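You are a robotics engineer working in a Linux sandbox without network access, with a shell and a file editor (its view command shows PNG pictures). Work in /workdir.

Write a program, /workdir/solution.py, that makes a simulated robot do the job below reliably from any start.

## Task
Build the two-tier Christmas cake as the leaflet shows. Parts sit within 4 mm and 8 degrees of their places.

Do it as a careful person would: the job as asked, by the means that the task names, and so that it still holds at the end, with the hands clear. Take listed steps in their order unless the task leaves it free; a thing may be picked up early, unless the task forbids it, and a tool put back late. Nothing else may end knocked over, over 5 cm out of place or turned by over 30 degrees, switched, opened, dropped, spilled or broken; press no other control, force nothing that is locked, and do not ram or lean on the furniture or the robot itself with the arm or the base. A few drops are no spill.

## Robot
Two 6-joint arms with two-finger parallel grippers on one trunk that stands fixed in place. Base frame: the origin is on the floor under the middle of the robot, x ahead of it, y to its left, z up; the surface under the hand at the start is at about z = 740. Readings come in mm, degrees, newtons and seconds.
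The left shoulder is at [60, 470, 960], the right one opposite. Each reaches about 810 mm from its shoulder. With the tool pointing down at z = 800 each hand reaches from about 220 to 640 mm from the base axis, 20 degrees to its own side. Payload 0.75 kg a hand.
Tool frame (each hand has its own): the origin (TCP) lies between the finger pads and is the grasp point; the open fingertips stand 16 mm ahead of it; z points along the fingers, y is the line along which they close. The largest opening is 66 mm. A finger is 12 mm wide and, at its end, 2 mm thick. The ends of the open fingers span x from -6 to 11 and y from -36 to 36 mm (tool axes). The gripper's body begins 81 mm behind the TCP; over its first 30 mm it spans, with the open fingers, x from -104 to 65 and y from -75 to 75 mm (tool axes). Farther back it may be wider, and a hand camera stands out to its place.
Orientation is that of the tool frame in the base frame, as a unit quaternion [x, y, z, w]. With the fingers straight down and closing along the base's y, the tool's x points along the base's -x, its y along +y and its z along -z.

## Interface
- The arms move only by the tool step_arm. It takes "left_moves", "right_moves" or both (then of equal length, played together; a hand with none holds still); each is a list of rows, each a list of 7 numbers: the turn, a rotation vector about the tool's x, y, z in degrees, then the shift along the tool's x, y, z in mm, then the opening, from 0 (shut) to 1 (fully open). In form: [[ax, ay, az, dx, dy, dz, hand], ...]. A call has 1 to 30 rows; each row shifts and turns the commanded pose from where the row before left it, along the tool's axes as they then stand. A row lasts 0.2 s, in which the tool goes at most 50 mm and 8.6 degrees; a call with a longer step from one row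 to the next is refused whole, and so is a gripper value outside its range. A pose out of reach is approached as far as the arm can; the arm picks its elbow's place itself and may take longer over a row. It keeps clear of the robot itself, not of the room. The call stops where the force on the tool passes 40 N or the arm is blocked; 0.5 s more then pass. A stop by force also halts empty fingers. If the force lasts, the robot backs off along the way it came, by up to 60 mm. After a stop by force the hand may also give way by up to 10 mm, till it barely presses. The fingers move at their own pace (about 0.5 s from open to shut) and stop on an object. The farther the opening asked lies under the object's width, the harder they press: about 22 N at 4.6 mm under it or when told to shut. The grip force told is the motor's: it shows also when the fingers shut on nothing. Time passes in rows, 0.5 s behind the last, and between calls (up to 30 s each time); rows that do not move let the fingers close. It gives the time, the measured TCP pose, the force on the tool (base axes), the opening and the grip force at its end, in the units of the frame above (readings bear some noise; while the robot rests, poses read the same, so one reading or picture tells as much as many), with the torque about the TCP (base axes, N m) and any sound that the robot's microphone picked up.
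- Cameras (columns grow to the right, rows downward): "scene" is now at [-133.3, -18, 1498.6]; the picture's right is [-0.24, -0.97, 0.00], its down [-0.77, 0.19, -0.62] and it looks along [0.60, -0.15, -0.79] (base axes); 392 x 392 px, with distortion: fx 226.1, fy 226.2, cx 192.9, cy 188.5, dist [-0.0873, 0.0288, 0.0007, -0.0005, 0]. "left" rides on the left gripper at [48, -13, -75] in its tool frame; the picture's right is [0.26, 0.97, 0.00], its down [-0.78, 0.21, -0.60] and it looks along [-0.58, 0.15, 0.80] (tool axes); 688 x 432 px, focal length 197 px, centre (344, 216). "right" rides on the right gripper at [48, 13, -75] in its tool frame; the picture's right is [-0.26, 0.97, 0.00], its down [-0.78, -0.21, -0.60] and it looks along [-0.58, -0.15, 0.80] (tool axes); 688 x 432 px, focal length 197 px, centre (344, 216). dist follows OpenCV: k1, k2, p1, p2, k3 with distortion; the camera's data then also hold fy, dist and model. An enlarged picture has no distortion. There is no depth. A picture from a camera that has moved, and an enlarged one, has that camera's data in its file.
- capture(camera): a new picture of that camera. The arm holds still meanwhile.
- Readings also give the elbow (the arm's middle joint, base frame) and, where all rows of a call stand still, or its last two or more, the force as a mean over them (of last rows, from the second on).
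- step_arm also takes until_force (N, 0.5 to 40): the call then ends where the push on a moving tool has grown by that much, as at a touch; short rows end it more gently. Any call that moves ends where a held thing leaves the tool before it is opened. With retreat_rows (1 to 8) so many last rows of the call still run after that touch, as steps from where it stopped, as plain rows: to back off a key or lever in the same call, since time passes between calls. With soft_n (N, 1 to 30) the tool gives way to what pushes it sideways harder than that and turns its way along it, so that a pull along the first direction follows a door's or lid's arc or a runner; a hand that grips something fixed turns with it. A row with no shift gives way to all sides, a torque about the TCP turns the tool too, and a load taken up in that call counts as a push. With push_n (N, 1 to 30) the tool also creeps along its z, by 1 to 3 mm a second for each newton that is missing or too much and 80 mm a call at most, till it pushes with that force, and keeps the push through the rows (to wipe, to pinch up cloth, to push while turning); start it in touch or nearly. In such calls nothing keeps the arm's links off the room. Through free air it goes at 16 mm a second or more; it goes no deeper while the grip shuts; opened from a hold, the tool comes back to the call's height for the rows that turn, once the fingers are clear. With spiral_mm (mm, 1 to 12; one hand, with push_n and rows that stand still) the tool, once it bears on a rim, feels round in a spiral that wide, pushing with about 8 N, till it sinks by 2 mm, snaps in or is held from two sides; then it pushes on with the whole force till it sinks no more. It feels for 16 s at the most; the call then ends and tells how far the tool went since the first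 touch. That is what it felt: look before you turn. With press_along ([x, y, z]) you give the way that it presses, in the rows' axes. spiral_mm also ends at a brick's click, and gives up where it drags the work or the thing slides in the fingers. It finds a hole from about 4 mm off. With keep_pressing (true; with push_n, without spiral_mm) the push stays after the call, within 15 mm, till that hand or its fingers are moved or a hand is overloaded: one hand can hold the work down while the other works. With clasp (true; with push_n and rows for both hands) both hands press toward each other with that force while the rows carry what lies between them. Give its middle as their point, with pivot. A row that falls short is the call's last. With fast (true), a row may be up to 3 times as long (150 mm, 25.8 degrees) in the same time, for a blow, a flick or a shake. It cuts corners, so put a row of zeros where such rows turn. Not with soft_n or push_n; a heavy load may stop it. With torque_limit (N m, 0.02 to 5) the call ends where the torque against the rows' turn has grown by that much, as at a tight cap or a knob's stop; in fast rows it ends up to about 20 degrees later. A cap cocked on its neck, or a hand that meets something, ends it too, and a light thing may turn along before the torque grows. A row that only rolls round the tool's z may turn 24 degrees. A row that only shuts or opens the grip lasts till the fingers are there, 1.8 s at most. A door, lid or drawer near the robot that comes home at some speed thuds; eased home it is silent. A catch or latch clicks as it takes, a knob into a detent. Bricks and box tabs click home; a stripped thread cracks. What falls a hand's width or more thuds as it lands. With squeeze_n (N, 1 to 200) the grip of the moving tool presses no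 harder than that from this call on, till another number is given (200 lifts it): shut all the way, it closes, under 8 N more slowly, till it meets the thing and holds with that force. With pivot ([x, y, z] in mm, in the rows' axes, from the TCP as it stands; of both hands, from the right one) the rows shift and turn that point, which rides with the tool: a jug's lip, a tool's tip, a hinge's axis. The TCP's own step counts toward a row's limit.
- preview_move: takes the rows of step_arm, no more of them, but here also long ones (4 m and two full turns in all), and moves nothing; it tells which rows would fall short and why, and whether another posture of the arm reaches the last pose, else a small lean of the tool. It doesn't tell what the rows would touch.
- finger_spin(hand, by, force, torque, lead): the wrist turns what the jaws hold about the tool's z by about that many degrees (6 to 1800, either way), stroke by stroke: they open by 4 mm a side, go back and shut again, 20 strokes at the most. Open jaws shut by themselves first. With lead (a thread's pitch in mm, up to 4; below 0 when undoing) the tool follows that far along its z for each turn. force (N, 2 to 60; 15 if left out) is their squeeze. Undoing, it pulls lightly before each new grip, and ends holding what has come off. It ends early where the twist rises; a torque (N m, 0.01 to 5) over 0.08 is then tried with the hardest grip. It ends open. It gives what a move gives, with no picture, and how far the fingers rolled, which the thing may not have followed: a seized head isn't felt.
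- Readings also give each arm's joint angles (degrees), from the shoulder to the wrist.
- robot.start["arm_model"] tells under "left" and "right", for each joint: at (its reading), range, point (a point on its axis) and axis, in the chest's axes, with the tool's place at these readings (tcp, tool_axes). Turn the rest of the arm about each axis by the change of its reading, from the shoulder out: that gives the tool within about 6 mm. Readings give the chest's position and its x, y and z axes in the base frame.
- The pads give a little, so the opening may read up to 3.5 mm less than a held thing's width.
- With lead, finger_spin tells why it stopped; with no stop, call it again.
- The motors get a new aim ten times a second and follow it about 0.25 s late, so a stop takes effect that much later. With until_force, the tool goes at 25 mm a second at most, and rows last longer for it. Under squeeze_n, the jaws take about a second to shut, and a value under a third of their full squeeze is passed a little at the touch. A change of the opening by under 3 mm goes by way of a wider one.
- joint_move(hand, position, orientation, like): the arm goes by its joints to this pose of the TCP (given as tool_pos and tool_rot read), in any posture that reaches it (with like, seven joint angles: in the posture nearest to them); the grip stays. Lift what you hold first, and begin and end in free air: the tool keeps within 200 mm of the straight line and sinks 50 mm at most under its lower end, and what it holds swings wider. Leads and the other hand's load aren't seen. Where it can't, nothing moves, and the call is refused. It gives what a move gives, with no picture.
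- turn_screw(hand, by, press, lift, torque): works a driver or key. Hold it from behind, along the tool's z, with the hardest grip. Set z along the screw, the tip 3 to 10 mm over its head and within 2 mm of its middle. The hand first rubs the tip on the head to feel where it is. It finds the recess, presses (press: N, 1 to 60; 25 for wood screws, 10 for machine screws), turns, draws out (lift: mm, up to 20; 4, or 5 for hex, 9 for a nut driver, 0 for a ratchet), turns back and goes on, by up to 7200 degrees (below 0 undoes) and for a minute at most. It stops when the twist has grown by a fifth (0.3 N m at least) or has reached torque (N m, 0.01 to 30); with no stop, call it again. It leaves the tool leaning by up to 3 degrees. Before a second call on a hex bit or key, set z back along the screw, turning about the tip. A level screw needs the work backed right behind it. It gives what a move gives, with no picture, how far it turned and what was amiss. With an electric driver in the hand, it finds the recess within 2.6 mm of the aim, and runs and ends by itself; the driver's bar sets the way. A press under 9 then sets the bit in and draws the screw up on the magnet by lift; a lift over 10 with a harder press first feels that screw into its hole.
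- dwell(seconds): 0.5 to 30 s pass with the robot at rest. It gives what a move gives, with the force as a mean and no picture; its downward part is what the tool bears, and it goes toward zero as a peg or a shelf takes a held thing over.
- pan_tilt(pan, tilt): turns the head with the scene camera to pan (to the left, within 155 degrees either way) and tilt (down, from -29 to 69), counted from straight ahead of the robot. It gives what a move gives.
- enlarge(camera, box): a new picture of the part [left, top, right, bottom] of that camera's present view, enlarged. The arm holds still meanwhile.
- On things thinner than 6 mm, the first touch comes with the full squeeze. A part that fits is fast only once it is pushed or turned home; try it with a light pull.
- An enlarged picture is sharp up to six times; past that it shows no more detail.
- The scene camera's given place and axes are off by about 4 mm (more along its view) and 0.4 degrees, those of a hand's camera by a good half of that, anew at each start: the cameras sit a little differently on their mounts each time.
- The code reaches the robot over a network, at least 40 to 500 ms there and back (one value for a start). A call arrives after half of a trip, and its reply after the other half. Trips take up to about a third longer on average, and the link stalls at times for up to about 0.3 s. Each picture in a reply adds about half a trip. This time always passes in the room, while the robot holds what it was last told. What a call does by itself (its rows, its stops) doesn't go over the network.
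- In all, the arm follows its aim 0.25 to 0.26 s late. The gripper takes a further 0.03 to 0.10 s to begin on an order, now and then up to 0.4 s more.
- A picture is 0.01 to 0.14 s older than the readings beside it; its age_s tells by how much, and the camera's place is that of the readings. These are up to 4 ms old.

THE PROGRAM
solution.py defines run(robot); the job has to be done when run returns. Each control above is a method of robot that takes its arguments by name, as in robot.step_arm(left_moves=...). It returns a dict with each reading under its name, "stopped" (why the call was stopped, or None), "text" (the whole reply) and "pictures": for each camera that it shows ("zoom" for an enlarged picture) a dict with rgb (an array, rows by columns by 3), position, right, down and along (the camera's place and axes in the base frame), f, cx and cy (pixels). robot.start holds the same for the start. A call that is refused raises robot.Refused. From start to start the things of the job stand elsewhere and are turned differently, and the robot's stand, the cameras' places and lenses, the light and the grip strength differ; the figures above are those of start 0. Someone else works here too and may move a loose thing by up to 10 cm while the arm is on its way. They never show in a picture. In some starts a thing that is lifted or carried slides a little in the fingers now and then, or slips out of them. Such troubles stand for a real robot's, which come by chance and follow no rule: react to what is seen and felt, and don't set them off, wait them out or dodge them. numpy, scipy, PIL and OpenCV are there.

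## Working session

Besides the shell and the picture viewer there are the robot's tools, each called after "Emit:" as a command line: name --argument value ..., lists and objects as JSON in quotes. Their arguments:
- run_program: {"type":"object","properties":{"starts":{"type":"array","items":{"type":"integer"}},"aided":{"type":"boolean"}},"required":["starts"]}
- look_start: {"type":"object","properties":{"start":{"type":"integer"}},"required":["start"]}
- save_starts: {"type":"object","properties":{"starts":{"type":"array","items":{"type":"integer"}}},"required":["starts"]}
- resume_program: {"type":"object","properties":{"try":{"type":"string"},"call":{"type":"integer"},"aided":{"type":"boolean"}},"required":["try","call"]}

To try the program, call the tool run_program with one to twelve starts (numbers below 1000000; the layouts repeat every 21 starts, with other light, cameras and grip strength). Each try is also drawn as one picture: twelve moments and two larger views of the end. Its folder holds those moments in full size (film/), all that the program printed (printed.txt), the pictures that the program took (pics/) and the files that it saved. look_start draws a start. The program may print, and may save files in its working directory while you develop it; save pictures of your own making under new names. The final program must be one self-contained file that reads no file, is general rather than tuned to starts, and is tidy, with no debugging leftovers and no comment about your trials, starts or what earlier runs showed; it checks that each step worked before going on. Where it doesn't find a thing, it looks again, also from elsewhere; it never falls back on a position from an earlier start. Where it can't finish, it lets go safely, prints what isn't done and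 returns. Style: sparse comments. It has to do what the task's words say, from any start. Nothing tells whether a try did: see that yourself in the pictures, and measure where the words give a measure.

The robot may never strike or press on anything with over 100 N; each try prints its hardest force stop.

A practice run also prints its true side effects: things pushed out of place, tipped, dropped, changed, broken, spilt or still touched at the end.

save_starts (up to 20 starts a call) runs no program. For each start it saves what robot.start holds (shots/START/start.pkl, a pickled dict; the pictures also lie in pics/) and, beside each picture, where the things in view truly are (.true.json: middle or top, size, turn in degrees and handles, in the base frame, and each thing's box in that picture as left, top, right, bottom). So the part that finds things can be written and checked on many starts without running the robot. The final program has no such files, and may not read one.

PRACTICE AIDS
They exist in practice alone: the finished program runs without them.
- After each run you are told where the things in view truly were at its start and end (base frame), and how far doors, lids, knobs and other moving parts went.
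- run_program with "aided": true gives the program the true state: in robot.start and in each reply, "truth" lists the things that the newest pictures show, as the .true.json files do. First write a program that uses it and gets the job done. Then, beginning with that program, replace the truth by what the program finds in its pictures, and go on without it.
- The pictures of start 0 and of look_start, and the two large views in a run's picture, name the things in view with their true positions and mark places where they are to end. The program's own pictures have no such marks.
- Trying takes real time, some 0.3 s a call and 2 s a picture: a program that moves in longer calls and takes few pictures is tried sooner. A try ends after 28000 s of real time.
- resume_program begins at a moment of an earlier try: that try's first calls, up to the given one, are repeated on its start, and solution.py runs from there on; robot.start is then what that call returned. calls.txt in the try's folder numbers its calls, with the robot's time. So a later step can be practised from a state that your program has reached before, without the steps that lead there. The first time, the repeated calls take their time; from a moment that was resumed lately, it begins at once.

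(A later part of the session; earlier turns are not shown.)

```bash
cd /workdir && ls -la . src dev && cat build.sh && cat src/a_core.py
```

```text
.:
total 100
drwxr-xr-x  9 agent agent  4096 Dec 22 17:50 .
drwxr-xr-x 22 root  root   4096 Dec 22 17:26 ..
drwxr-xr-x  2 agent agent  4096 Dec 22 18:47 __pycache__
-rwxr-xr-x  1 agent agent   282 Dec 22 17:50 build.sh
drwxr-xr-x  2 agent agent  4096 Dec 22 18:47 dev
drwxr-xr-x  2 agent agent  4096 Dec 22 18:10 pics
drwxr-xr-x 14 agent agent  4096 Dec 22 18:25 runs
-rw-r--r--  1 agent agent   773 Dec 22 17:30 sheet0.py
drwxr-xr-x 25 agent agent  4096 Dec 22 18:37 shots
-rw-r--r--  1 agent agent 54326 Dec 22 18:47 solution.py
drwxr-xr-x  2 agent agent  4096 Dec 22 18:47 src
drwxr-xr-x  3 agent agent  4096 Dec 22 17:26 start0

dev:
total 3776
drwxr-xr-x 2 agent agent    4096 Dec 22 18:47 .
drwxr-xr-x 9 agent agent    4096 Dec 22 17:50 ..
-rw-r--r-- 1 agent agent    1918 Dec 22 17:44 ba0.py
-rw-r--r-- 1 agent agent    2172 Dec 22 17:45 ba1.py
-rw-r--r-- 1 agent agent  104775 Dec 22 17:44 data6.pkl
-rw-r--r-- 1 agent agent    2305 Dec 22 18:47 devtools.py
-rw-r--r-- 1 agent agent    1640 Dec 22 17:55 dim.py
-rw-r--r-- 1 agent agent     630 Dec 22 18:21 f0.py
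-rw-r--r-- 1 agent agent    1004 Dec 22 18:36 fg.py
-rw-r--r-- 1 agent agent     540 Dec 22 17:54 fr.py
-rw-r--r-- 1 agent agent    1072 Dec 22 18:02 gs.py
-rw-r--r-- 1 agent agent    1237 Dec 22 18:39 hl.py
-rw-r--r-- 1 agent agent    1926 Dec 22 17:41 kin0.py
-rw-r--r-- 1 agent agent   54139 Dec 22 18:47 lib.py
-rw-r--r-- 1 agent agent    1207 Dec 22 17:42 loc0.py
-rw-r--r-- 1 agent agent    2838 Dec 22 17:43 loc1.py
-rw-r--r-- 1 agent agent     682 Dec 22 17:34 m.py
-rw-r--r-- 1 agent agent 2940128 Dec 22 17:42 mos.npy
-rw-r--r-- 1 agent agent     990 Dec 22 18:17 pn.py
-rw-r--r-- 1 agent agent  651692 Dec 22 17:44 res6.pkl
-rw-r--r-- 1 agent agent     364 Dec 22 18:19 sv.py
-rw-r--r-- 1 agent agent    1627 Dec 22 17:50 t1.py
-rw-r--r-- 1 agent agent    1515 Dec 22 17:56 t2.py
-rw-r--r-- 1 agent agent    1363 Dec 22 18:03 t3.py
-rw-r--r-- 1 agent agent    1490 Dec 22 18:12 t4.py
-rw-r--r-- 1 agent agent    4500 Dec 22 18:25 t5.py
-rw-r--r-- 1 agent agent     187 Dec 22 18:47 t6.py
-rw-r--r-- 1 agent agent     258 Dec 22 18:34 v12.py
-rw-r--r-- 1 agent agent     527 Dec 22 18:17 v9.py

src:
total 72
drwxr-xr-x 2 agent agent  4096 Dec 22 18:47 .
drwxr-xr-x 9 agent agent  4096 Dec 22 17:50 ..
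-rw-r--r-- 1 agent agent 13499 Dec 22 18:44 a_core.py
-rw-r--r-- 1 agent agent  4379 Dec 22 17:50 b_calib.py
-rw-r--r-- 1 agent agent  9652 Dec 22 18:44 d_shapes.py
-rw-r--r-- 1 agent agent 11731 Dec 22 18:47 e_world.py
-rw-r--r-- 1 agent agent 12573 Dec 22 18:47 f_rig.py
#!/bin/bash
# build.sh [dev script]: with a script, a development build
cd /workdir
if [ -n "$1" ]; then cat src/[a-y]_*.py dev/devtools.py $1 > solution.py; else cat src/[a-z]_*.py > solution.py; fi
cat src/[a-y]_*.py dev/devtools.py > dev/lib.py
python3 -m py_compile solution.py
"""Builds the two-tier Christmas cake. Lengths are in mm, angles in degrees, forces in N."""
import functools
import itertools
from collections import namedtuple

import cv2
import numpy as np
from scipy import ndimage
from scipy.optimize import least_squares
from scipy.spatial import cKDTree
from scipy.spatial.transform import Rotation

COUNTER = 740.0
UP = np.array([0.0, 0.0, 1.0])


class Trouble(Exception):
    """A step did not work."""


def unit(v):
    v = np.asarray(v, float)
    return v / (np.linalg.norm(v, axis=-1, keepdims=True) + 1e-12)


def size_of(v):
    return np.linalg.norm(v, axis=-1)


def ramp(x, zero, one):
    return np.clip((x - zero) / (one - zero), 0, 1)


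def turn(v):
    return cv2.Rodrigues(np.radians(np.asarray(v, float)))[0]


def turn_of(R):
    return Rotation.from_matrix(R).as_rotvec(degrees=True)


def about_z(a):
    c, s = np.cos(np.radians(a)), np.sin(np.radians(a))
    return np.array([[c, -s, 0], [s, c, 0], [0, 0, 1]])


def about_y(a):
    c, s = np.cos(np.radians(a)), np.sin(np.radians(a))
    return np.array([[c, 0, s], [0, 1, 0], [-s, 0, c]])


def heading(v):
    return np.degrees(np.arctan2(v[1], v[0]))


def angle_between(a, b):
    return np.degrees(np.arccos(np.clip(unit(a) @ unit(b), -1, 1)))


def turn_onto(a, b):
    return turn(unit(np.cross(a, b)) * angle_between(a, b))


def tool_axes(azimuth, lean):
    """Fingers closing level, pointing down and by `lean` toward `azimuth`."""
    return about_z(azimuth) @ about_y(180 - lean)


class Pose:
    def __init__(self, p, R=None):
        self.p = np.array(p, float)
        self.R = np.eye(3) if R is None else np.array(R, float)

    def __mul__(self, other):
        return Pose(self.p + self.R @ other.p, self.R @ other.R)

    def inv(self):
        return Pose(-self.R.T @ self.p, self.R.T)

    def at(self, points):
        return np.asarray(points, float) @ self.R.T + self.p

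    def local(self, points):
        return (np.asarray(points, float) - self.p) @ self.R

    def shifted(self, by):
        return Pose(self.p + by, self.R)

    def spun(self, angle):
        return Pose(self.p, self.R @ about_z(angle))

    def turned(self, R, pivot):
        return Pose(pivot + R @ (self.p - pivot), R @ self.R)

    def toward(self, other, t):
        return Pose(self.p + t * (other.p - self.p), turn(t * turn_of(other.R @ self.R.T)) @ self.R)

    @property
    def axis(self):
        return self.R[:, 2]


def sample(image, pixels):
    flat = np.clip(pixels.reshape(-1, 2), -5, 5000).astype(np.float32)
    padded = np.resize(flat, (len(flat) // 1024 + 1, 1024, 2))
    values = cv2.remap(image, padded, None, cv2.INTER_LINEAR)
    return values.reshape(-1, *image.shape[2:])[:len(flat)].reshape(*pixels.shape[:-1], *image.shape[2:])


class View:
    """A picture with the pinhole camera that took it."""

    def __init__(self, data, camera):
        self.rgb, self.camera = data["rgb"], camera
        self.f, self.c = data["f"], np.array([data["cx"], data["cy"]]) - 0.5
        u, _, v = np.linalg.svd(np.array([data["right"], data["down"], data["along"]]).T)
        self.told = self.pose = Pose(data["position"], u @ v)
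        self.open = np.pad(np.ones(np.array(self.rgb.shape[:2]) - 4, np.uint8), 2)
        self.q = None

    def project(self, points, pose=None):
        p = (pose or self.pose).local(points)
        return p[..., :2] / np.maximum(p[..., 2:], 1e-3) * self.f + self.c

    def on_level(self, pixels, z):
        d = (np.asarray(pixels, float) - self.c) / self.f
        d = np.concatenate([d, np.ones_like(d[..., :1])], -1) @ self.pose.R.T
        return self.pose.p + d * (z - self.pose.p[2]) / d[..., 2:]

    def shows(self, points):
        return sample(self.open, self.project(points)) > 0

    def cover(self, pieces):
        """Marks what these convex pieces of the robot hide."""
        for points in pieces:
            points = points[self.pose.local(points)[:, 2] > 8]
            if len(points) > 2:
                cv2.fillConvexPoly(self.open, cv2.convexHull(self.project(points).round().astype(np.int32)), 0)

    def flat(self, corner, shape, z, step=1.0):
        """The level z seen from above (rows along x, columns along y), and where it is seen."""
        K = np.array([[self.f, 0, self.c[0]], [0, self.f, self.c[1]], [0, 0, 1]])
        o = np.array([corner[0], corner[1], z]) - self.pose.p
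        H = K @ self.pose.R.T @ np.array([[0, step, o[0]], [step, 0, o[1]], [0, 0, o[2]]])
        rgb = cv2.warpPerspective(self.rgb, H, shape[::-1], flags=cv2.INTER_CUBIC | cv2.WARP_INVERSE_MAP)
        seen = cv2.warpPerspective(self.open, H, shape[::-1], flags=cv2.INTER_NEAREST | cv2.WARP_INVERSE_MAP) > 0
        rows, cols = np.ogrid[:shape[0], :shape[1]]
        return rgb, seen & (H[2, 0] * cols + H[2, 1] * rows + H[2, 2] > 20)

    def soft(self):
        return cv2.GaussianBlur(self.rgb.astype(np.float32), (0, 0), 0.6)

    def bright(self):
        return max(np.percentile(self.rgb[::3, ::3].min(2), 99.5), 130.0)


def tint(rgb, name, bright):
    """How much pixels have the named colour, from 0 to 1; `bright` is the level of white."""
    r, g, b = np.moveaxis(rgb, -1, 0)
    high, low = np.maximum(np.maximum(r, g), b), np.minimum(np.minimum(r, g), b)
    if name == "green":
        return ramp((g - np.maximum(r, b)) / (g + 12), 0.04, 0.2)
    if name == "red":
        return ramp((r - np.maximum(g, b)) / (r + 15), 0.33, 0.55)
    if name == "wood":
        orange = (r - g) / (r + 15)
        return ramp((r - b) / (r + 15), 0.16, 0.32) * ramp(orange, 0.48, 0.36) * ramp(orange, -0.08, -0.02)
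    white = ramp((high - low) / (high + 15), 0.32, 0.18) * ramp(low / bright, 0.3, 0.55)
    return {"white": white, "hole": 1 - white, "any": np.full_like(white, 0.7)}[name]


# ---------------------------------------------------------------- arms

UPPER_ARM, ELBOW_OFFSET, FOREARM, HAND = 300.0, 60.0, 300.0, 199.5
OPENING = 66.0
JOINT_LOW = np.array([-170, -100, 17, -168, 3, -172.0])
JOINT_HIGH = np.array([170, 70.6, 170, 168, 123, 172.0])
# Joint offsets, base shift, base tilt, camera shift, camera turn: how far each may be off.
ARM_DOUBT = np.array([1, 1, 1, 3, 3, 3, 3, 3, 2, 0.3, 0.3, 2.5, 2.5, 2.5, 0.25, 0.25, 0.25])


def hull_points(sections, spacing):
    """Points on a solid given by its cross sections (z, x from, x to, y from, y to)."""
    sections, points = np.array(sections, float), []
    for a, b in zip(sections, sections[1:]):
        count = int((a[0] - b[0]) / spacing(a[0])) + 1
        for z, x0, x1, y0, y1 in np.linspace(a, b, count + 1)[:count + int(b[0] == sections[-1, 0])]:
            xs, ys = (np.linspace(u, v, int((v - u) / spacing(z)) + 2) for u, v in ((x0, x1), (y0, y1)))
            points += [(x, y, z) for x in xs for y in ys if z == sections[0, 0] or x in (x0, x1) or y in (y0, y1)]
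    return np.array(points)


FINGER = hull_points([(15.5, -1, 9, 0, 2), (0, -7, 13.5, 1.5, 9), (-20, -15, 19.5, 3.5, 17), (-42, -23.5, 26.5, 5.5, 26.5),
                      (-55, -27, 28, 6.5, 27), (-78, -20, 20, 7, 27)], lambda z: 7 - z / 6)
RAIL = hull_points([(-72, -11, 11, -75, 75), (-81, -21, 21, -75, 75), (-98, -31, 31, -75, 75), (-105, -31, 25, -75, 75)], lambda z: 19)
CAMERA = hull_points([(-69, 42, 58, 2, 24), (-80, 36, 62, 2, 24), (-90, 42, 58, 2, 24)], lambda z: 14)
CAMERA_BOX = hull_points([(-95.5, -103, -99, -21, 21), (-114, -111, -60, -21, 21), (-135, -78, -35, -21, 21)], lambda z: 18)
WRIST = hull_points([(-105, -40, 25, -28, 28), (-170, -36, 26, -30, 30), (-235, -36, 36, -38, 38)], lambda z: 26)


class Arm:
    def __init__(self, name, start):
        self.name, self.side = name, 1 if name == "right" else -1
        self.shoulder = np.array(start["arm_model"][name]["point"][1]) + np.round(start["chest position"])
        across = unit([-0.2563 * self.side, 0.9666, 0])
        along = unit([-0.5763, -0.1528 * self.side, 0.8028])
        self.mount = Pose([47.6, 12.7 * self.side, -74.8], np.array([across, np.cross(along, across), along]).T)
        self.set_errors(np.zeros(len(ARM_DOUBT)))
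        self.read(start)
        self.aim, self.in_step = self.q, False
        self.learnt, self.last_run = np.zeros((2, 6)), None
        self.grip = 1.0
        self.load = self.grasp = None

    def set_errors(self, e):
        self.errors = e
        self.base = Pose(e[6:9]) * Pose([0, 0, 0]).turned(turn([e[9], e[10], 0]), self.shoulder)
        self.eye = Pose(self.mount.p + e[11:14], turn(e[14:17]) @ self.mount.R)

    def read(self, reply):
        self.q = np.delete(reply[self.name + "_joint angles"], 2) + [0.04, -0.18, 0.2, -0.1, 0, 0.1]
        self.width = reply[self.name + "_gripper_width"]
        self.force = np.array(reply[self.name + "_force"])

    def links(self, q):
        R = about_z(self.side * q[0]) @ about_y(q[1])
        elbow = self.shoulder + R @ [ELBOW_OFFSET, 0, UPPER_ARM]
        R = R @ about_y(q[2])
        wrist = elbow + R[:, 2] * FOREARM
        R = R @ about_z(self.side * q[3]) @ about_y(q[4]) @ about_z(self.side * q[5])
        return elbow, wrist, Pose(wrist + R[:, 2] * HAND, R)

    def forward(self, q):
        return self.links(q)[2]

    def inverse(self, p, R):
        """Joint angles for one tool pose or many, not a number where they are too far."""
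        x, y, z = np.moveaxis(p - R[..., 2] * HAND - self.shoulder, -1, 0)
        upper, crank = np.hypot(UPPER_ARM, ELBOW_OFFSET), np.arctan2(ELBOW_OFFSET, UPPER_ARM)
        bend = (x * x + y * y + z * z - upper ** 2 - FOREARM ** 2) / (2 * upper * FOREARM)
        bend = np.arccos(np.where(np.abs(bend) <= 1, bend, np.nan))
        lift = np.arctan2(np.hypot(x, y), z) - np.arctan2(FOREARM * np.sin(bend), upper + FOREARM * np.cos(bend))
        a, b = np.arctan2(y, x), (lift + bend)[..., None]
        outward = np.cos(a)[..., None] * R[..., 0, :] + np.sin(a)[..., None] * R[..., 1, :]
        across = np.cos(a) * R[..., 1, 2] - np.sin(a) * R[..., 0, 2]
        under, along = np.cos(b) * outward - np.sin(b) * R[..., 2, :], np.sin(b) * outward + np.cos(b) * R[..., 2, :]
        return np.degrees(np.stack([self.side * a, lift - crank, bend + crank, self.side * np.arctan2(across, under[..., 2]),
                                    np.arccos(np.clip(along[..., 2], -1, 1)),
                                    self.side * np.arctan2(along[..., 1], -along[..., 0])], -1))

    def true_pose(self, q):
        return self.base * self.forward(q + self.errors[:6])

    @property
    def pose(self):
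        return self.true_pose(self.q)

    def readings(self, p, R):
        """The joint readings at which the tool truly has these poses."""
        return self.inverse(self.base.local(p), self.base.R.T @ R) - self.errors[:6]

    def joints_for(self, pose):
        q = self.readings(pose.p, pose.R)
        return q if np.all(q > JOINT_LOW) and np.all(q < JOINT_HIGH) else None

    def hand_pieces(self, width):
        finger = FINGER + [0, width / 2, 0]
        return [finger, finger * [1, -1, 1], RAIL, CAMERA * [1, self.side, 1], CAMERA_BOX, WRIST]

    def hand(self, width):
        return np.concatenate(self.hand_pieces(width))

    def pieces(self, q):
        """Points on the fingers, the rest of the hand and the forearm."""
        elbow, wrist, _ = self.links(q)
        pose, square = self.true_pose(q), np.concatenate([np.eye(3), -np.eye(3)]) * 42
        forearm = (np.linspace(wrist, elbow, 8)[:, None] + square).reshape(-1, 3)
        return [pose.at(piece) for piece in self.hand_pieces(self.width)] + [forearm]

    def body(self, q):
        load = [(self.true_pose(q) * self.grasp).at(self.load.shape.skin)] if self.load else []
        return np.concatenate(self.pieces(q) + load)

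    def edges(self, q):
        """How far the aim must lie below and above the joints at q for them to move: sag and friction."""
        elbow, wrist, _ = self.links(q)
        lever = size_of((elbow - self.shoulder)[:2]) * np.sign(q[1] + 11) + size_of((wrist - self.shoulder)[:2])
        middle = np.array([0.1, -0.0024 * lever, -0.27, -0.15, -0.17, 0.2])
        half = np.array([0.14, 0.68 + 0.0008 * abs(lever), 0.44, 0.16, 0.27, 0.2])
        return np.array([middle - half, middle + half]) + self.learnt

    def aims_for(self, path):
        """Aims that draw the joints along the path in spite of sag and friction."""
        low, high = self.edges(self.q)
        slack = np.clip((self.aim - self.q - low) / np.maximum(high - low, 0.05), 0, 1)
        aims, before = [], self.q
        for q in path:
            slack = np.clip(slack + (q - before) / 0.1, 0, 1)
            low, high = self.edges(q)
            aims.append(q + low + slack * (high - low))
            before = q
        return aims, slack

    def learn(self, rate):
        """Takes the miss of the last free move into the edges."""
        if self.last_run is not None:
            goal, slack = self.last_run
            miss = np.clip(goal - self.q, -0.5, 0.5) * rate
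            self.learnt = np.clip(self.learnt + [miss * (1 - 0.6 * slack), miss * (0.4 + 0.6 * slack)], -1.2, 1.2)
            self.last_run = None

    def rows_through(self, aims):
        rows, before = [], self.forward(self.aim)
        for aim in aims:
            pose = self.forward(aim)
            step = before.inv() * pose
            rows.append([*map(float, turn_of(step.R)), *map(float, step.p), float(self.grip)])
            before, self.aim = pose, aim
        return rows
```

```bash
cd /workdir && cat src/d_shapes.py src/e_world.py
```

```text
# ---------------------------------------------------------------- round shapes and their outlines in pictures

FAR = 30.0


class Shape:
    """A body of revolution. The profile lists (height, radius) from the foot up; marks are shapes on it."""

    def __init__(self, name, colour, profile, marks=()):
        self.name, self.colour, self.marks = name, colour, marks
        self.profile = np.array(profile, float)
        self.length, self.radius = self.profile.max(0)
        self.corners = np.array([(profile[0][0], 0), *profile, (profile[-1][0], 0)], float)
        run = np.diff(self.corners, axis=0)
        self.normals = unit(np.c_[-run[:, 1], run[:, 0]])
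        solid = np.zeros((int(2 * self.length + 4 * FAR) + 8, int(2 * self.radius + 2 * FAR) + 8), np.uint8)
        cv2.fillPoly(solid, [np.round(2 * (self.corners + [FAR, 0]))[:, ::-1].astype(np.int32)], 1)
        self.depths = (ndimage.distance_transform_edt(1 - solid) - np.maximum(ndimage.distance_transform_edt(solid) - 1, 0)) / 2
        self.skin = np.array([[r * np.cos(a), r * np.sin(a), h]
                              for p, o in zip(self.corners, self.corners[1:])
                              for h, r in np.linspace(p, o, int(size_of(o - p) / 14) + 2)[1:]
                              for a in np.linspace(0, 2 * np.pi, int(r / 2) + 2)[1:]])

    def radius_at(self, h):
        return np.interp(h, *self.profile.T, left=0, right=0)

    def distance(self, local):
        rows = np.clip(2 * (local[..., 2] + FAR) + 0.5, 0, self.depths.shape[0] - 1).astype(int)
        cols = np.minimum(2 * np.hypot(local[..., 0], local[..., 1]) + 0.5, self.depths.shape[1] - 1).astype(int)
        return self.depths[rows, cols]

    def outline(self, pose, eye):
        """Points of the outline seen from the eye, with their outward normals."""
        e = pose.local(eye)
        far, spacing = np.hypot(e[0], e[1]), np.clip(self.radius / 5, 1.2, 6)
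        lead = self.normals[:, 0] * (e[2] - self.corners[:-1, 0]) - self.normals[:, 1] * self.corners[:-1, 1]
        rows = []
        for i, (nh, nr) in enumerate(self.normals):
            a, b = self.corners[i:i + 2]
            if abs(lead[i]) < nr * far:
                count = round(size_of(b - a) / max(spacing, 2))
                for t, side in itertools.product((np.arange(count) + 0.5) / max(count, 1), (-1, 1)):
                    rows.append([[*(a + t * (b - a)), nh, nr, side * np.arccos(-lead[i] / (nr * far))]])
            if i and np.linalg.det(self.normals[i - 1:i + 1]) < 0:
                psi = np.linspace(0, 2 * np.pi, int(2 * np.pi * a[1] / spacing) + 4)[1:]
                facing = self.normals[i - 1:i + 1, 1] * far * np.cos(psi)[:, None] + lead[i - 1:i + 1]
                rim = facing.prod(1) < 0
                normal = unit(np.abs(facing[rim, ::-1]) @ self.normals[i - 1:i + 1])
                rows.append(np.c_[np.tile(a, (rim.sum(), 1)), normal, psi[rim]])
        h, r, nh, nr, psi = np.concatenate(rows).T
        psi = psi + np.arctan2(e[1], e[0])
        points = np.c_[r * np.cos(psi), r * np.sin(psi), h]
        normals = np.c_[nr * np.cos(psi), nr * np.sin(psi), nh]
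        probe = (points + 0.8 * normals)[:, None] + unit(points - e)[:, None] * np.linspace(-50, 50, 51)[:, None]
        clear = (np.hypot(probe[..., 0], probe[..., 1]) >= self.radius_at(probe[..., 2])).all(1)
        return pose.at(points[clear]), normals[clear] @ pose.R.T


def edge_lines(view, colour, points, normals, reach):
    """Along each normal: the offsets, how much each looks like the rim of a thing of that colour, the contrast."""
    window = max(1.5 * np.median(view.pose.local(points)[:, 2]) / view.f, min(reach / 6, 2), 0.45)
    step = window / 3
    count = int(max(reach, window) / step) + 1
    pixels = view.project(points[:, None] + normals[:, None] * ((np.arange(-count - 3, count + 3) + 0.5) * step)[:, None])
    rgb = sample(view.soft, pixels)
    rgb = (rgb[:, :-2] + rgb[:, 1:-1] + rgb[:, 2:]) / 3
    inner, outer = rgb[:, :-3], rgb[:, 3:]
    contrast = size_of(inner - outer)
    share = tint(rgb, colour, view.bright)
    within = np.pad(share, ((0, 0), (1, 0)), "edge")[:, :-4]
    beyond = np.pad(share, ((0, 0), (0, 1)), "edge")[:, 4:]
    likeness = ramp(contrast / (25 + 0.35 * size_of(rgb).mean(1, keepdims=True)), 0.06, 0.4) * (0.3 + 0.7 * within) * (1 - 0.5 * beyond)
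    valid = sample(view.open, pixels)
    likeness *= (contrast >= ndimage.maximum_filter1d(contrast, 3)) & (ndimage.minimum_filter1d(valid, 7)[:, 2:-3] > 0)
    return np.arange(-count, count + 1) * step, likeness, contrast


def fit_pose(shape, pose, views, doubt, axes=np.eye(3), pivot=None, hidden=None):
    """Moves the pose till the outline lies on the pictures' edges. The doubt (three shifts, three turns along
    the axes) tells how far it may be off. Gives the pose and, for each view, the share of the outline that is met."""
    pivot = pose.at([0, 0, shape.length / 2]) if pivot is None else pivot
    doubt = np.array(doubt, float)
    prior = np.diag(1 / np.concatenate([doubt, np.full(len(views), 0.25)]) ** 2)
    wide = np.clip(2.2 * np.hypot(doubt[:3].max(), np.radians(doubt[3:].max()) * max(shape.length, shape.radius) * 0.7), 3, 25)
    x, now, chance = np.zeros(6 + len(views)), pose, np.random.default_rng(0)
    for reach, spread in ((wide, 1), (wide / 2 + 1, 0.4), (3, 0), (2, 0), (1.5, 0)):
        lines, met, seen, whole = [], *np.zeros((3, len(views)))
        for (i, view), (piece, place) in itertools.product(enumerate(views), [(shape, Pose([0, 0, 0])), *shape.marks]):
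            points, normals = piece.outline(now * place, view.pose.p)
            shown = view.shows(points) & ~(hidden(points + normals, view.pose.p) if hidden else np.False_)
            seen[i], whole[i] = seen[i] + shown.sum(), whole[i] + len(points)
            if shown.any():
                points, normals = points[shown], normals[shown]
                slope = np.zeros((len(points), len(x)))
                slope[:, :3], slope[:, 6 + i] = normals @ axes, 1
                slope[:, 3:6] = np.radians(np.cross(points - pivot - axes @ x[:3], normals)) @ axes
                pixel = view.pose.local(points)[:, 2] / view.f
                lines.append((i, slope, pixel, *edge_lines(view, piece.colour, points, normals, reach)))
        if not lines:
            break
        if spread:
            trials = np.vstack([np.zeros(6), chance.normal(size=(2500, 6)) * doubt * spread])
            score = -0.6 * (((trials + x[:6]) / doubt) ** 2).sum(1)
            for _, slope, _, offsets, likeness, _ in lines:
                step = offsets[1] - offsets[0]
                near = np.pad(likeness, ((0, 0), (1, 1)))
                near = sum(ndimage.maximum_filter1d(near, 2 * int(k / step + 0.5) + 1) for k in (0.7, 0.8 + reach / 12)) / 2
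                near[:, [0, -1]] = 0
                index = np.clip((trials @ slope[:, :6].T - offsets[0]) / step + 1.5, 0, len(offsets) + 1).astype(int)
                score += near[np.arange(len(near)), index].sum(1)
            x[:6] += trials[np.argmax(score)]
        else:
            found = []
            for i, slope, pixel, offsets, likeness, contrast in lines:
                best = np.argmax((likeness * (1 - 0.5 * (offsets / offsets[-1]) ** 2))[:, 1:-1], 1) + 1
                before, peak, after = (contrast[np.arange(len(best)), best + k] for k in (-1, 0, 1))
                shift = np.clip((after - before) / np.maximum(4 * peak - 2 * before - 2 * after, 1e-3), -0.5, 0.5)
                offset, clear = offsets[best] + shift * (offsets[1] - offsets[0]), likeness[np.arange(len(best)), best]
                met[i] += (ramp(clear, 0.08, 0.45) * (np.abs(offset - x[6 + i]) < np.hypot(0.7 * pixel, 0.9))).sum()
                found.append((slope, offset + slope[:, :6] @ x[:6], clear, np.hypot(0.5 * pixel, 0.3)))
            slope, aim, clear, noise = (np.concatenate(column) for column in zip(*found))
            for scale in (reach, reach / 2, reach / 3, reach / 3):
                weight = clear / (1 + ((aim - slope @ x) / np.hypot(scale, noise)) ** 2) ** 2 / (3 * noise) ** 2
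                x = np.linalg.solve(slope.T * weight @ slope + prior, slope.T * weight @ aim)
        now = pose.turned(turn(axes @ x[3:6]), pivot).shifted(axes @ x[:3])
    return now, np.where(seen > np.maximum(0.12 * whole, 6), met / np.maximum(seen, 1), np.nan)


def agreement(met):
    met = met[np.isfinite(met)]
    return met.mean() if len(met) else 0.0


def square(radius, z):
    return [Pose(about_z(a) @ [radius, 0, z]) for a in (0, 90, 180, 270)]


DOWEL_HOLE = Shape("hole", "hole", [(-0.9, 6.2), (-0.7, 6.2)])
PLATE_HOLE = Shape("hole", "hole", [(-0.5, 7.1), (-0.3, 7.1)])
CANDLE_HOLE = Shape("hole", "hole", [(-1.2, 2.4), (-1.0, 2.4)])
DOWEL = Shape("dowel", "wood", [(0, 3.5), (2.5, 6), (125.5, 6), (128, 3.5)])
PILLAR = Shape("pillar", "white", [(0, 13.5), (4, 13.5), (4.1, 12), (7, 12), (7.1, 10.8),
                                   (42.9, 10.8), (43, 12), (45.9, 12), (46, 13.5), (50, 13.5)])
FIR = Shape("fir", "green", [(0, 11.5), (11, 11.5), (44, 0.6)])
CANDLE = Shape("candle", "red", [(0, 0.8), (3, 2), (15, 2), (15.1, 7.5), (17.5, 7.5), (17.6, 5.5),
                                 (56, 5.5), (60, 4), (62, 0.8), (67, 0.6)])
PLATE = Shape("tier plate", "white", [(0, 76), (4, 76), (4.1, 8), (21, 8), (24, 5)], [(PLATE_HOLE, p) for p in square(58, 4)])
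SMALL_CAKE = Shape("small cake", "any", [(0, 40.5), (47, 41), (50, 38.5)], [(CANDLE_HOLE, p) for p in square(26, 50)])
LARGE_CAKE = Shape("large cake", "any", [(0, 105), (6, 105), (6.1, 92), (73, 93), (76, 90)], [(DOWEL_HOLE, p) for p in square(58, 76)])


# ---------------------------------------------------------------- what stands on the counter

BOARD_TOP = COUNTER + 18
VOXEL, VOXEL_CORNER, VOXEL_COUNT = 8.0, np.array([330.0, -660.0, COUNTER + 4]), (62, 158, 42)
# How a loose part may rest: its tilt, the height of its foot over the ground, the heights at which its colour shows.
RESTS = {DOWEL: [(0, -15, (60, 122)), (90, 6, (5, 123))], CANDLE: [(0, -15, (23, 55)), (92.7, 8.2, (21, 55))],
         PILLAR: [(0, 0, (4, 46)), (90, 13.5, (3, 47))], FIR: [(0, 0, (3, 28)), (109, 14.5, (3, 30))]}


class Part:
    def __init__(self, shape, pose):
        self.shape, self.pose, self.seat = shape, pose, None

    @property
    def middle(self):
        return self.pose.at([0, 0, self.shape.length / 2])

    @property
    def top(self):
        return self.pose.at([0, 0, self.shape.length])

    @property
    def skin(self):
        return self.pose.at(self.shape.skin)

    @property
    def tilt(self):
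        return angle_between(self.pose.axis, UP)


def dark_spots(view):
    """Middles and areas of the compact dark spots on white, in pixels."""
    low = view.soft.min(2)
    around = cv2.morphologyEx(low, cv2.MORPH_CLOSE, np.ones((29, 29), np.uint8))
    dark = (low < 0.72 * around) & (around > 0.55 * view.bright) & (view.open > 0)
    _, _, stats, middles = cv2.connectedComponentsWithStats(dark.astype(np.uint8))
    compact = stats[1:, 4] > 0.55 * stats[1:, 2] * stats[1:, 3]
    return middles[1:][compact], stats[1:, 4][compact]


def best_views(views, point, count=2):
    """The sharpest views of a point: so many from the head, and as many from the hands."""
    def sharpness(view):
        return view.f / size_of(view.pose.p - point) * view.shows(point + 25 * np.r_[np.eye(3), -np.eye(3)]).mean() ** 2

    ranked = sorted((v for v in views if v.shows(point)), key=sharpness, reverse=True)
    return [v for v in ranked if v.camera == "scene"][:max(count - 1, 1)] + [v for v in ranked if v.camera != "scene"][:count]


def bar_score(shape, band, feet, axis, views):
    """How much the views show a bar of the shape's colour and width from each foot along the axis."""
    heights = np.linspace(*band, 5)
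    radii = shape.radius_at(heights)[:, None]
    total, weight = np.zeros((2, len(feet)))
    for view in views:
        line = feet[:, None] + heights[:, None] * axis
        shown = view.shows(line).mean(1)
        use = shown > 0.7
        if use.any():
            line = line[use]
            side = unit(np.cross(axis, line - view.pose.p))
            score = 1.0
            for sign in (-1, 1):
                inner, outer = (sample(view.soft, view.project(line + sign * side * r)) for r in (0.55 * radii, radii + 4))
                step = size_of(inner - outer) / (25 + 0.35 * size_of(inner))
                score = np.minimum(score, tint(inner, shape.colour, view.bright) * ramp(step, 0.05, 0.6))
            total[use] += score.mean(1)
            weight[use] += 1
    return total / (weight + 0.4)


class World:
    def __init__(self):
        self.parts, self.boards, self.clutter = [], [], None

    def of(self, shape):
        return [part for part in self.parts if part.shape is shape]

    def room(self, points, skip=None, flats=1.0, clutter=True):
        """Each point's distance from the things. That from the counter and the boards counts `flats` times."""
        flat = points.reshape(-1, 3)
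        x, y, z = np.ascontiguousarray(flat.T)
        room = z - COUNTER
        low = np.flatnonzero(z < BOARD_TOP + FAR)
        for pose, half in self.boards:
            out = np.abs(pose.local(flat[low])) - half
            room[low] = np.minimum(room[low], size_of(np.maximum(out, 0)) + np.minimum(out.max(1), 0))
        room = np.minimum(room * flats, FAR)
        for part in self.parts:
            if part is not skip:
                skin = part.skin
                a, b = skin.min(0) - FAR, skin.max(0) + FAR
                near = np.flatnonzero((z < b[2]) & (y > a[1]) & (y < b[1]) & (x > a[0]) & (x < b[0]))
                if len(near):
                    room[near] = np.minimum(room[near], part.shape.distance(part.pose.local(flat[near])))
        if clutter and self.clutter is not None:
            cell = [np.clip((v - c) / VOXEL + 0.5, 0, n - 1).astype(int) for v, c, n in zip((x, y, z), VOXEL_CORNER, VOXEL_COUNT)]
            room = np.minimum(room, self.clutter[tuple(cell)])
        return room.reshape(points.shape[:-1])

    def hides(self, skip=None):
        def hidden(points, eye):
            way = unit(eye - points)[:, None] * np.r_[0:30:3, 30:150:8][:, None]
            return (self.room(points[:, None] + way, skip, clutter=False) < -0.9).any(1)

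        return hidden

    def ground(self, xy):
        """The height of the surface at each place."""
        z = np.full(len(xy), COUNTER)
        for pose, half in self.boards:
            z[(np.abs((xy - pose.p[:2]) @ pose.R[:2, :2]) < half[:2]).all(1)] = BOARD_TOP
        for part in self.parts:
            for shape, radius, height in ((LARGE_CAKE, 91, 76), (PLATE, 76, 4), (SMALL_CAKE, 40, 50)):
                if part.shape is shape:
                    on = size_of(xy - part.pose.p[:2]) < radius
                    z[on] = np.maximum(z[on], part.pose.p[2] + height)
        return z

    def find_boards(self, views):
        wood = np.ones(MAP_SHAPE, bool)
        for group in ([v for v in views if v.camera == "scene"], [v for v in views if v.camera != "scene"]):
            rgb, seen = mosaic(group, BOARD_TOP)
            wood &= np.where(seen, tint(cv2.blur(rgb, (3, 3)).astype(np.float32), "wood", 255) > 0.5, group[0].camera != "scene")
        wood = cv2.morphologyEx(wood.astype(np.uint8), cv2.MORPH_OPEN, np.ones((9, 9), np.uint8))
        self.boards = []
        for contour in cv2.findContours(wood, cv2.RETR_EXTERNAL, cv2.CHAIN_APPROX_SIMPLE)[0]:
            middle, sides, angle = cv2.minAreaRect(np.ascontiguousarray(contour[:, 0, ::-1]))
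            if cv2.contourArea(contour) > 15000 and min(sides) > 120:
                pose = Pose([*(MAP_CORNER + middle), COUNTER], about_z(angle))
                self.boards.append((pose, np.array([sides[0] / 2, sides[1] / 2, BOARD_TOP - COUNTER])))

    def find_disc(self, shape, views):
        """Finds a cake or the plate by its square of holes."""
        hole, place = shape.marks[0]
        radius, guesses = place.p[0], []
        for view in views:
            pixels, areas = dark_spots(view)
            for ground in (COUNTER, BOARD_TOP):
                spots = view.on_level(pixels, ground + place.p[2])
                ratio = areas * (size_of(spots - view.pose.p) / view.f / hole.radius) ** 2 / np.pi
                spots = spots[(ratio > 0.25) & (ratio < 3)][:, :2]
                for a, b in itertools.combinations(spots, 2):
                    middle, arm = (a + b) / 2, (a - b) / 2
                    if abs(size_of(arm) - radius) < 0.4 + radius / 40:
                        others = [size_of(spots - middle - s * arm[::-1] * [-1, 1]).min() < 2.2 for s in (-1, 1)]
                        if any(others) and self.ground(middle[None])[0] == ground:
                            guesses.append((sum(others), Pose([*middle, ground], about_z((heading(arm) + 0.0) % 90))))
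        tried, fits = [], []
        for _, pose in sorted(guesses, key=lambda guess: -guess[0]):
            if len(tried) < 8 and all(size_of(pose.p - p) > 5 for p in tried):
                tried.append(pose.p)
                pose, met = fit_pose(shape, pose, best_views(views, pose.at([0, 0, place.p[2]])), [2, 2, 0.2, 0.1, 0.1, 2],
                                     hidden=self.hides())
                fits.append((agreement(met), pose))
        quality, pose = max(fits, key=lambda fit: fit[0], default=(0, None))
        if quality > 0.45:
            self.parts.append(Part(shape, pose))

    def find_parts(self, shape, views, wanted):
        """Searches every surface for loose parts, standing or lying."""
        xy = np.mgrid[225:740:3, -650:440:3].reshape(2, -1).T.astype(float)
        ground, fits = self.ground(xy), []
        for tilt, rise, band in RESTS[shape]:
            centre, guesses = np.mean(band), []
            places = np.c_[xy, ground + rise + centre * np.cos(np.radians(tilt))][(rise >= 0) | (ground == BOARD_TOP)]
            coloured, seen = np.zeros((2, len(places)))
            for view in views:
                share = cv2.dilate(tint(view.soft, shape.colour, view.bright), np.ones((11, 11), np.uint8))
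                shown = view.shows(places)
                coloured, seen = coloured + shown * sample(share, view.project(places)), seen + shown
            places = places[coloured > 0.45 * np.maximum(seen, 1)]
            places = places[self.room(places, clutter=False) > 2]
            yaws = {DOWEL: range(0, 180, 4), PILLAR: range(0, 180, 15)}.get(shape, range(0, 360, 15))
            for R in [about_z(yaw) @ about_y(tilt) for yaw in yaws] if tilt else [np.eye(3)]:
                feet = places - centre * R[:, 2]
                score = bar_score(shape, band, feet, R[:, 2], views)
                guesses += [(score[i], places[i], Pose(feet[i], R)) for i in np.argsort(-score)[:150] if score[i] > 0.15]
            tried = []
            for _, place, pose in sorted(guesses, key=lambda guess: -guess[0]):
                if len(tried) < wanted + 4 and all(size_of(place - p) > 14 or pose.axis @ a < 0 for p, a in tried):
                    tried.append((place, pose.axis))
                    near = best_views(views, place)
                    sway = 2.5 if shape is CANDLE else 0.5
                    pose, met = fit_pose(shape, pose, near, [3, 3, 0.5, sway, sway, 6 if tilt else 0.1], hidden=self.hides())
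                    bar = bar_score(shape, band, pose.p[None], pose.axis, near)[0] * (1 + 0.4 / max(len(near), 1))
                    fits.append((agreement(met) * min(1, 0.4 + bar) * min(1, 0.5 + 0.25 * len(near)), Part(shape, pose)))
            if sum(quality > 0.7 for quality, _ in fits) >= wanted and rise < 0:
                break
        for quality, part in sorted(fits, key=lambda fit: -fit[0]):
            core = part.pose.at(np.outer(np.linspace(0.3, 0.9, 7), [0, 0, shape.length]))
            if wanted and quality > 0.42 and self.room(core, clutter=False).min() > 1:
                part.quality = quality
                self.parts.append(part)
                wanted -= 1

    def find_clutter(self, views):
        """Whatever else hides the counter from every camera is something to keep away from."""
        self.clutter = None
        cells = np.moveaxis(np.indices(VOXEL_COUNT), 0, -1) * VOXEL + VOXEL_CORNER
        solid, seen = np.ones(VOXEL_COUNT, bool), np.zeros(VOXEL_COUNT, bool)
        for view in views:
            high, low = (f(cv2.blur(view.soft, (5, 5)), 2) for f in (np.max, np.min))
            stone = (high - low < 0.35 * high + 6) & (low < 0.55 * view.bright)
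            shown = view.shows(cells)
            solid &= ~(shown & (sample(stone.astype(np.uint8), view.project(cells)) > 0))
            seen |= shown
        known = self.ground(cells[:, :, 0, :2].reshape(-1, 2)).reshape(VOXEL_COUNT[:2]) > COUNTER
        known = ndimage.binary_dilation(known, np.ones((3, 3)), 3) | (self.room(cells[:, :, 1] + [0, 0, 20]) < 14)
        footing = ndimage.binary_opening(solid[..., 0] & seen[..., 0] & ~known, np.ones((2, 2)))
        solid = np.logical_and.accumulate(solid, 2) & footing[..., None]
        solid[[0, -1]], solid[:, [0, -1]], solid[..., -1] = False, False, False
        if solid.any():
            self.clutter = ndimage.distance_transform_edt(~solid) * VOXEL - VOXEL / 2
            self.clutter[0] = np.maximum(self.clutter[0], FAR)
```

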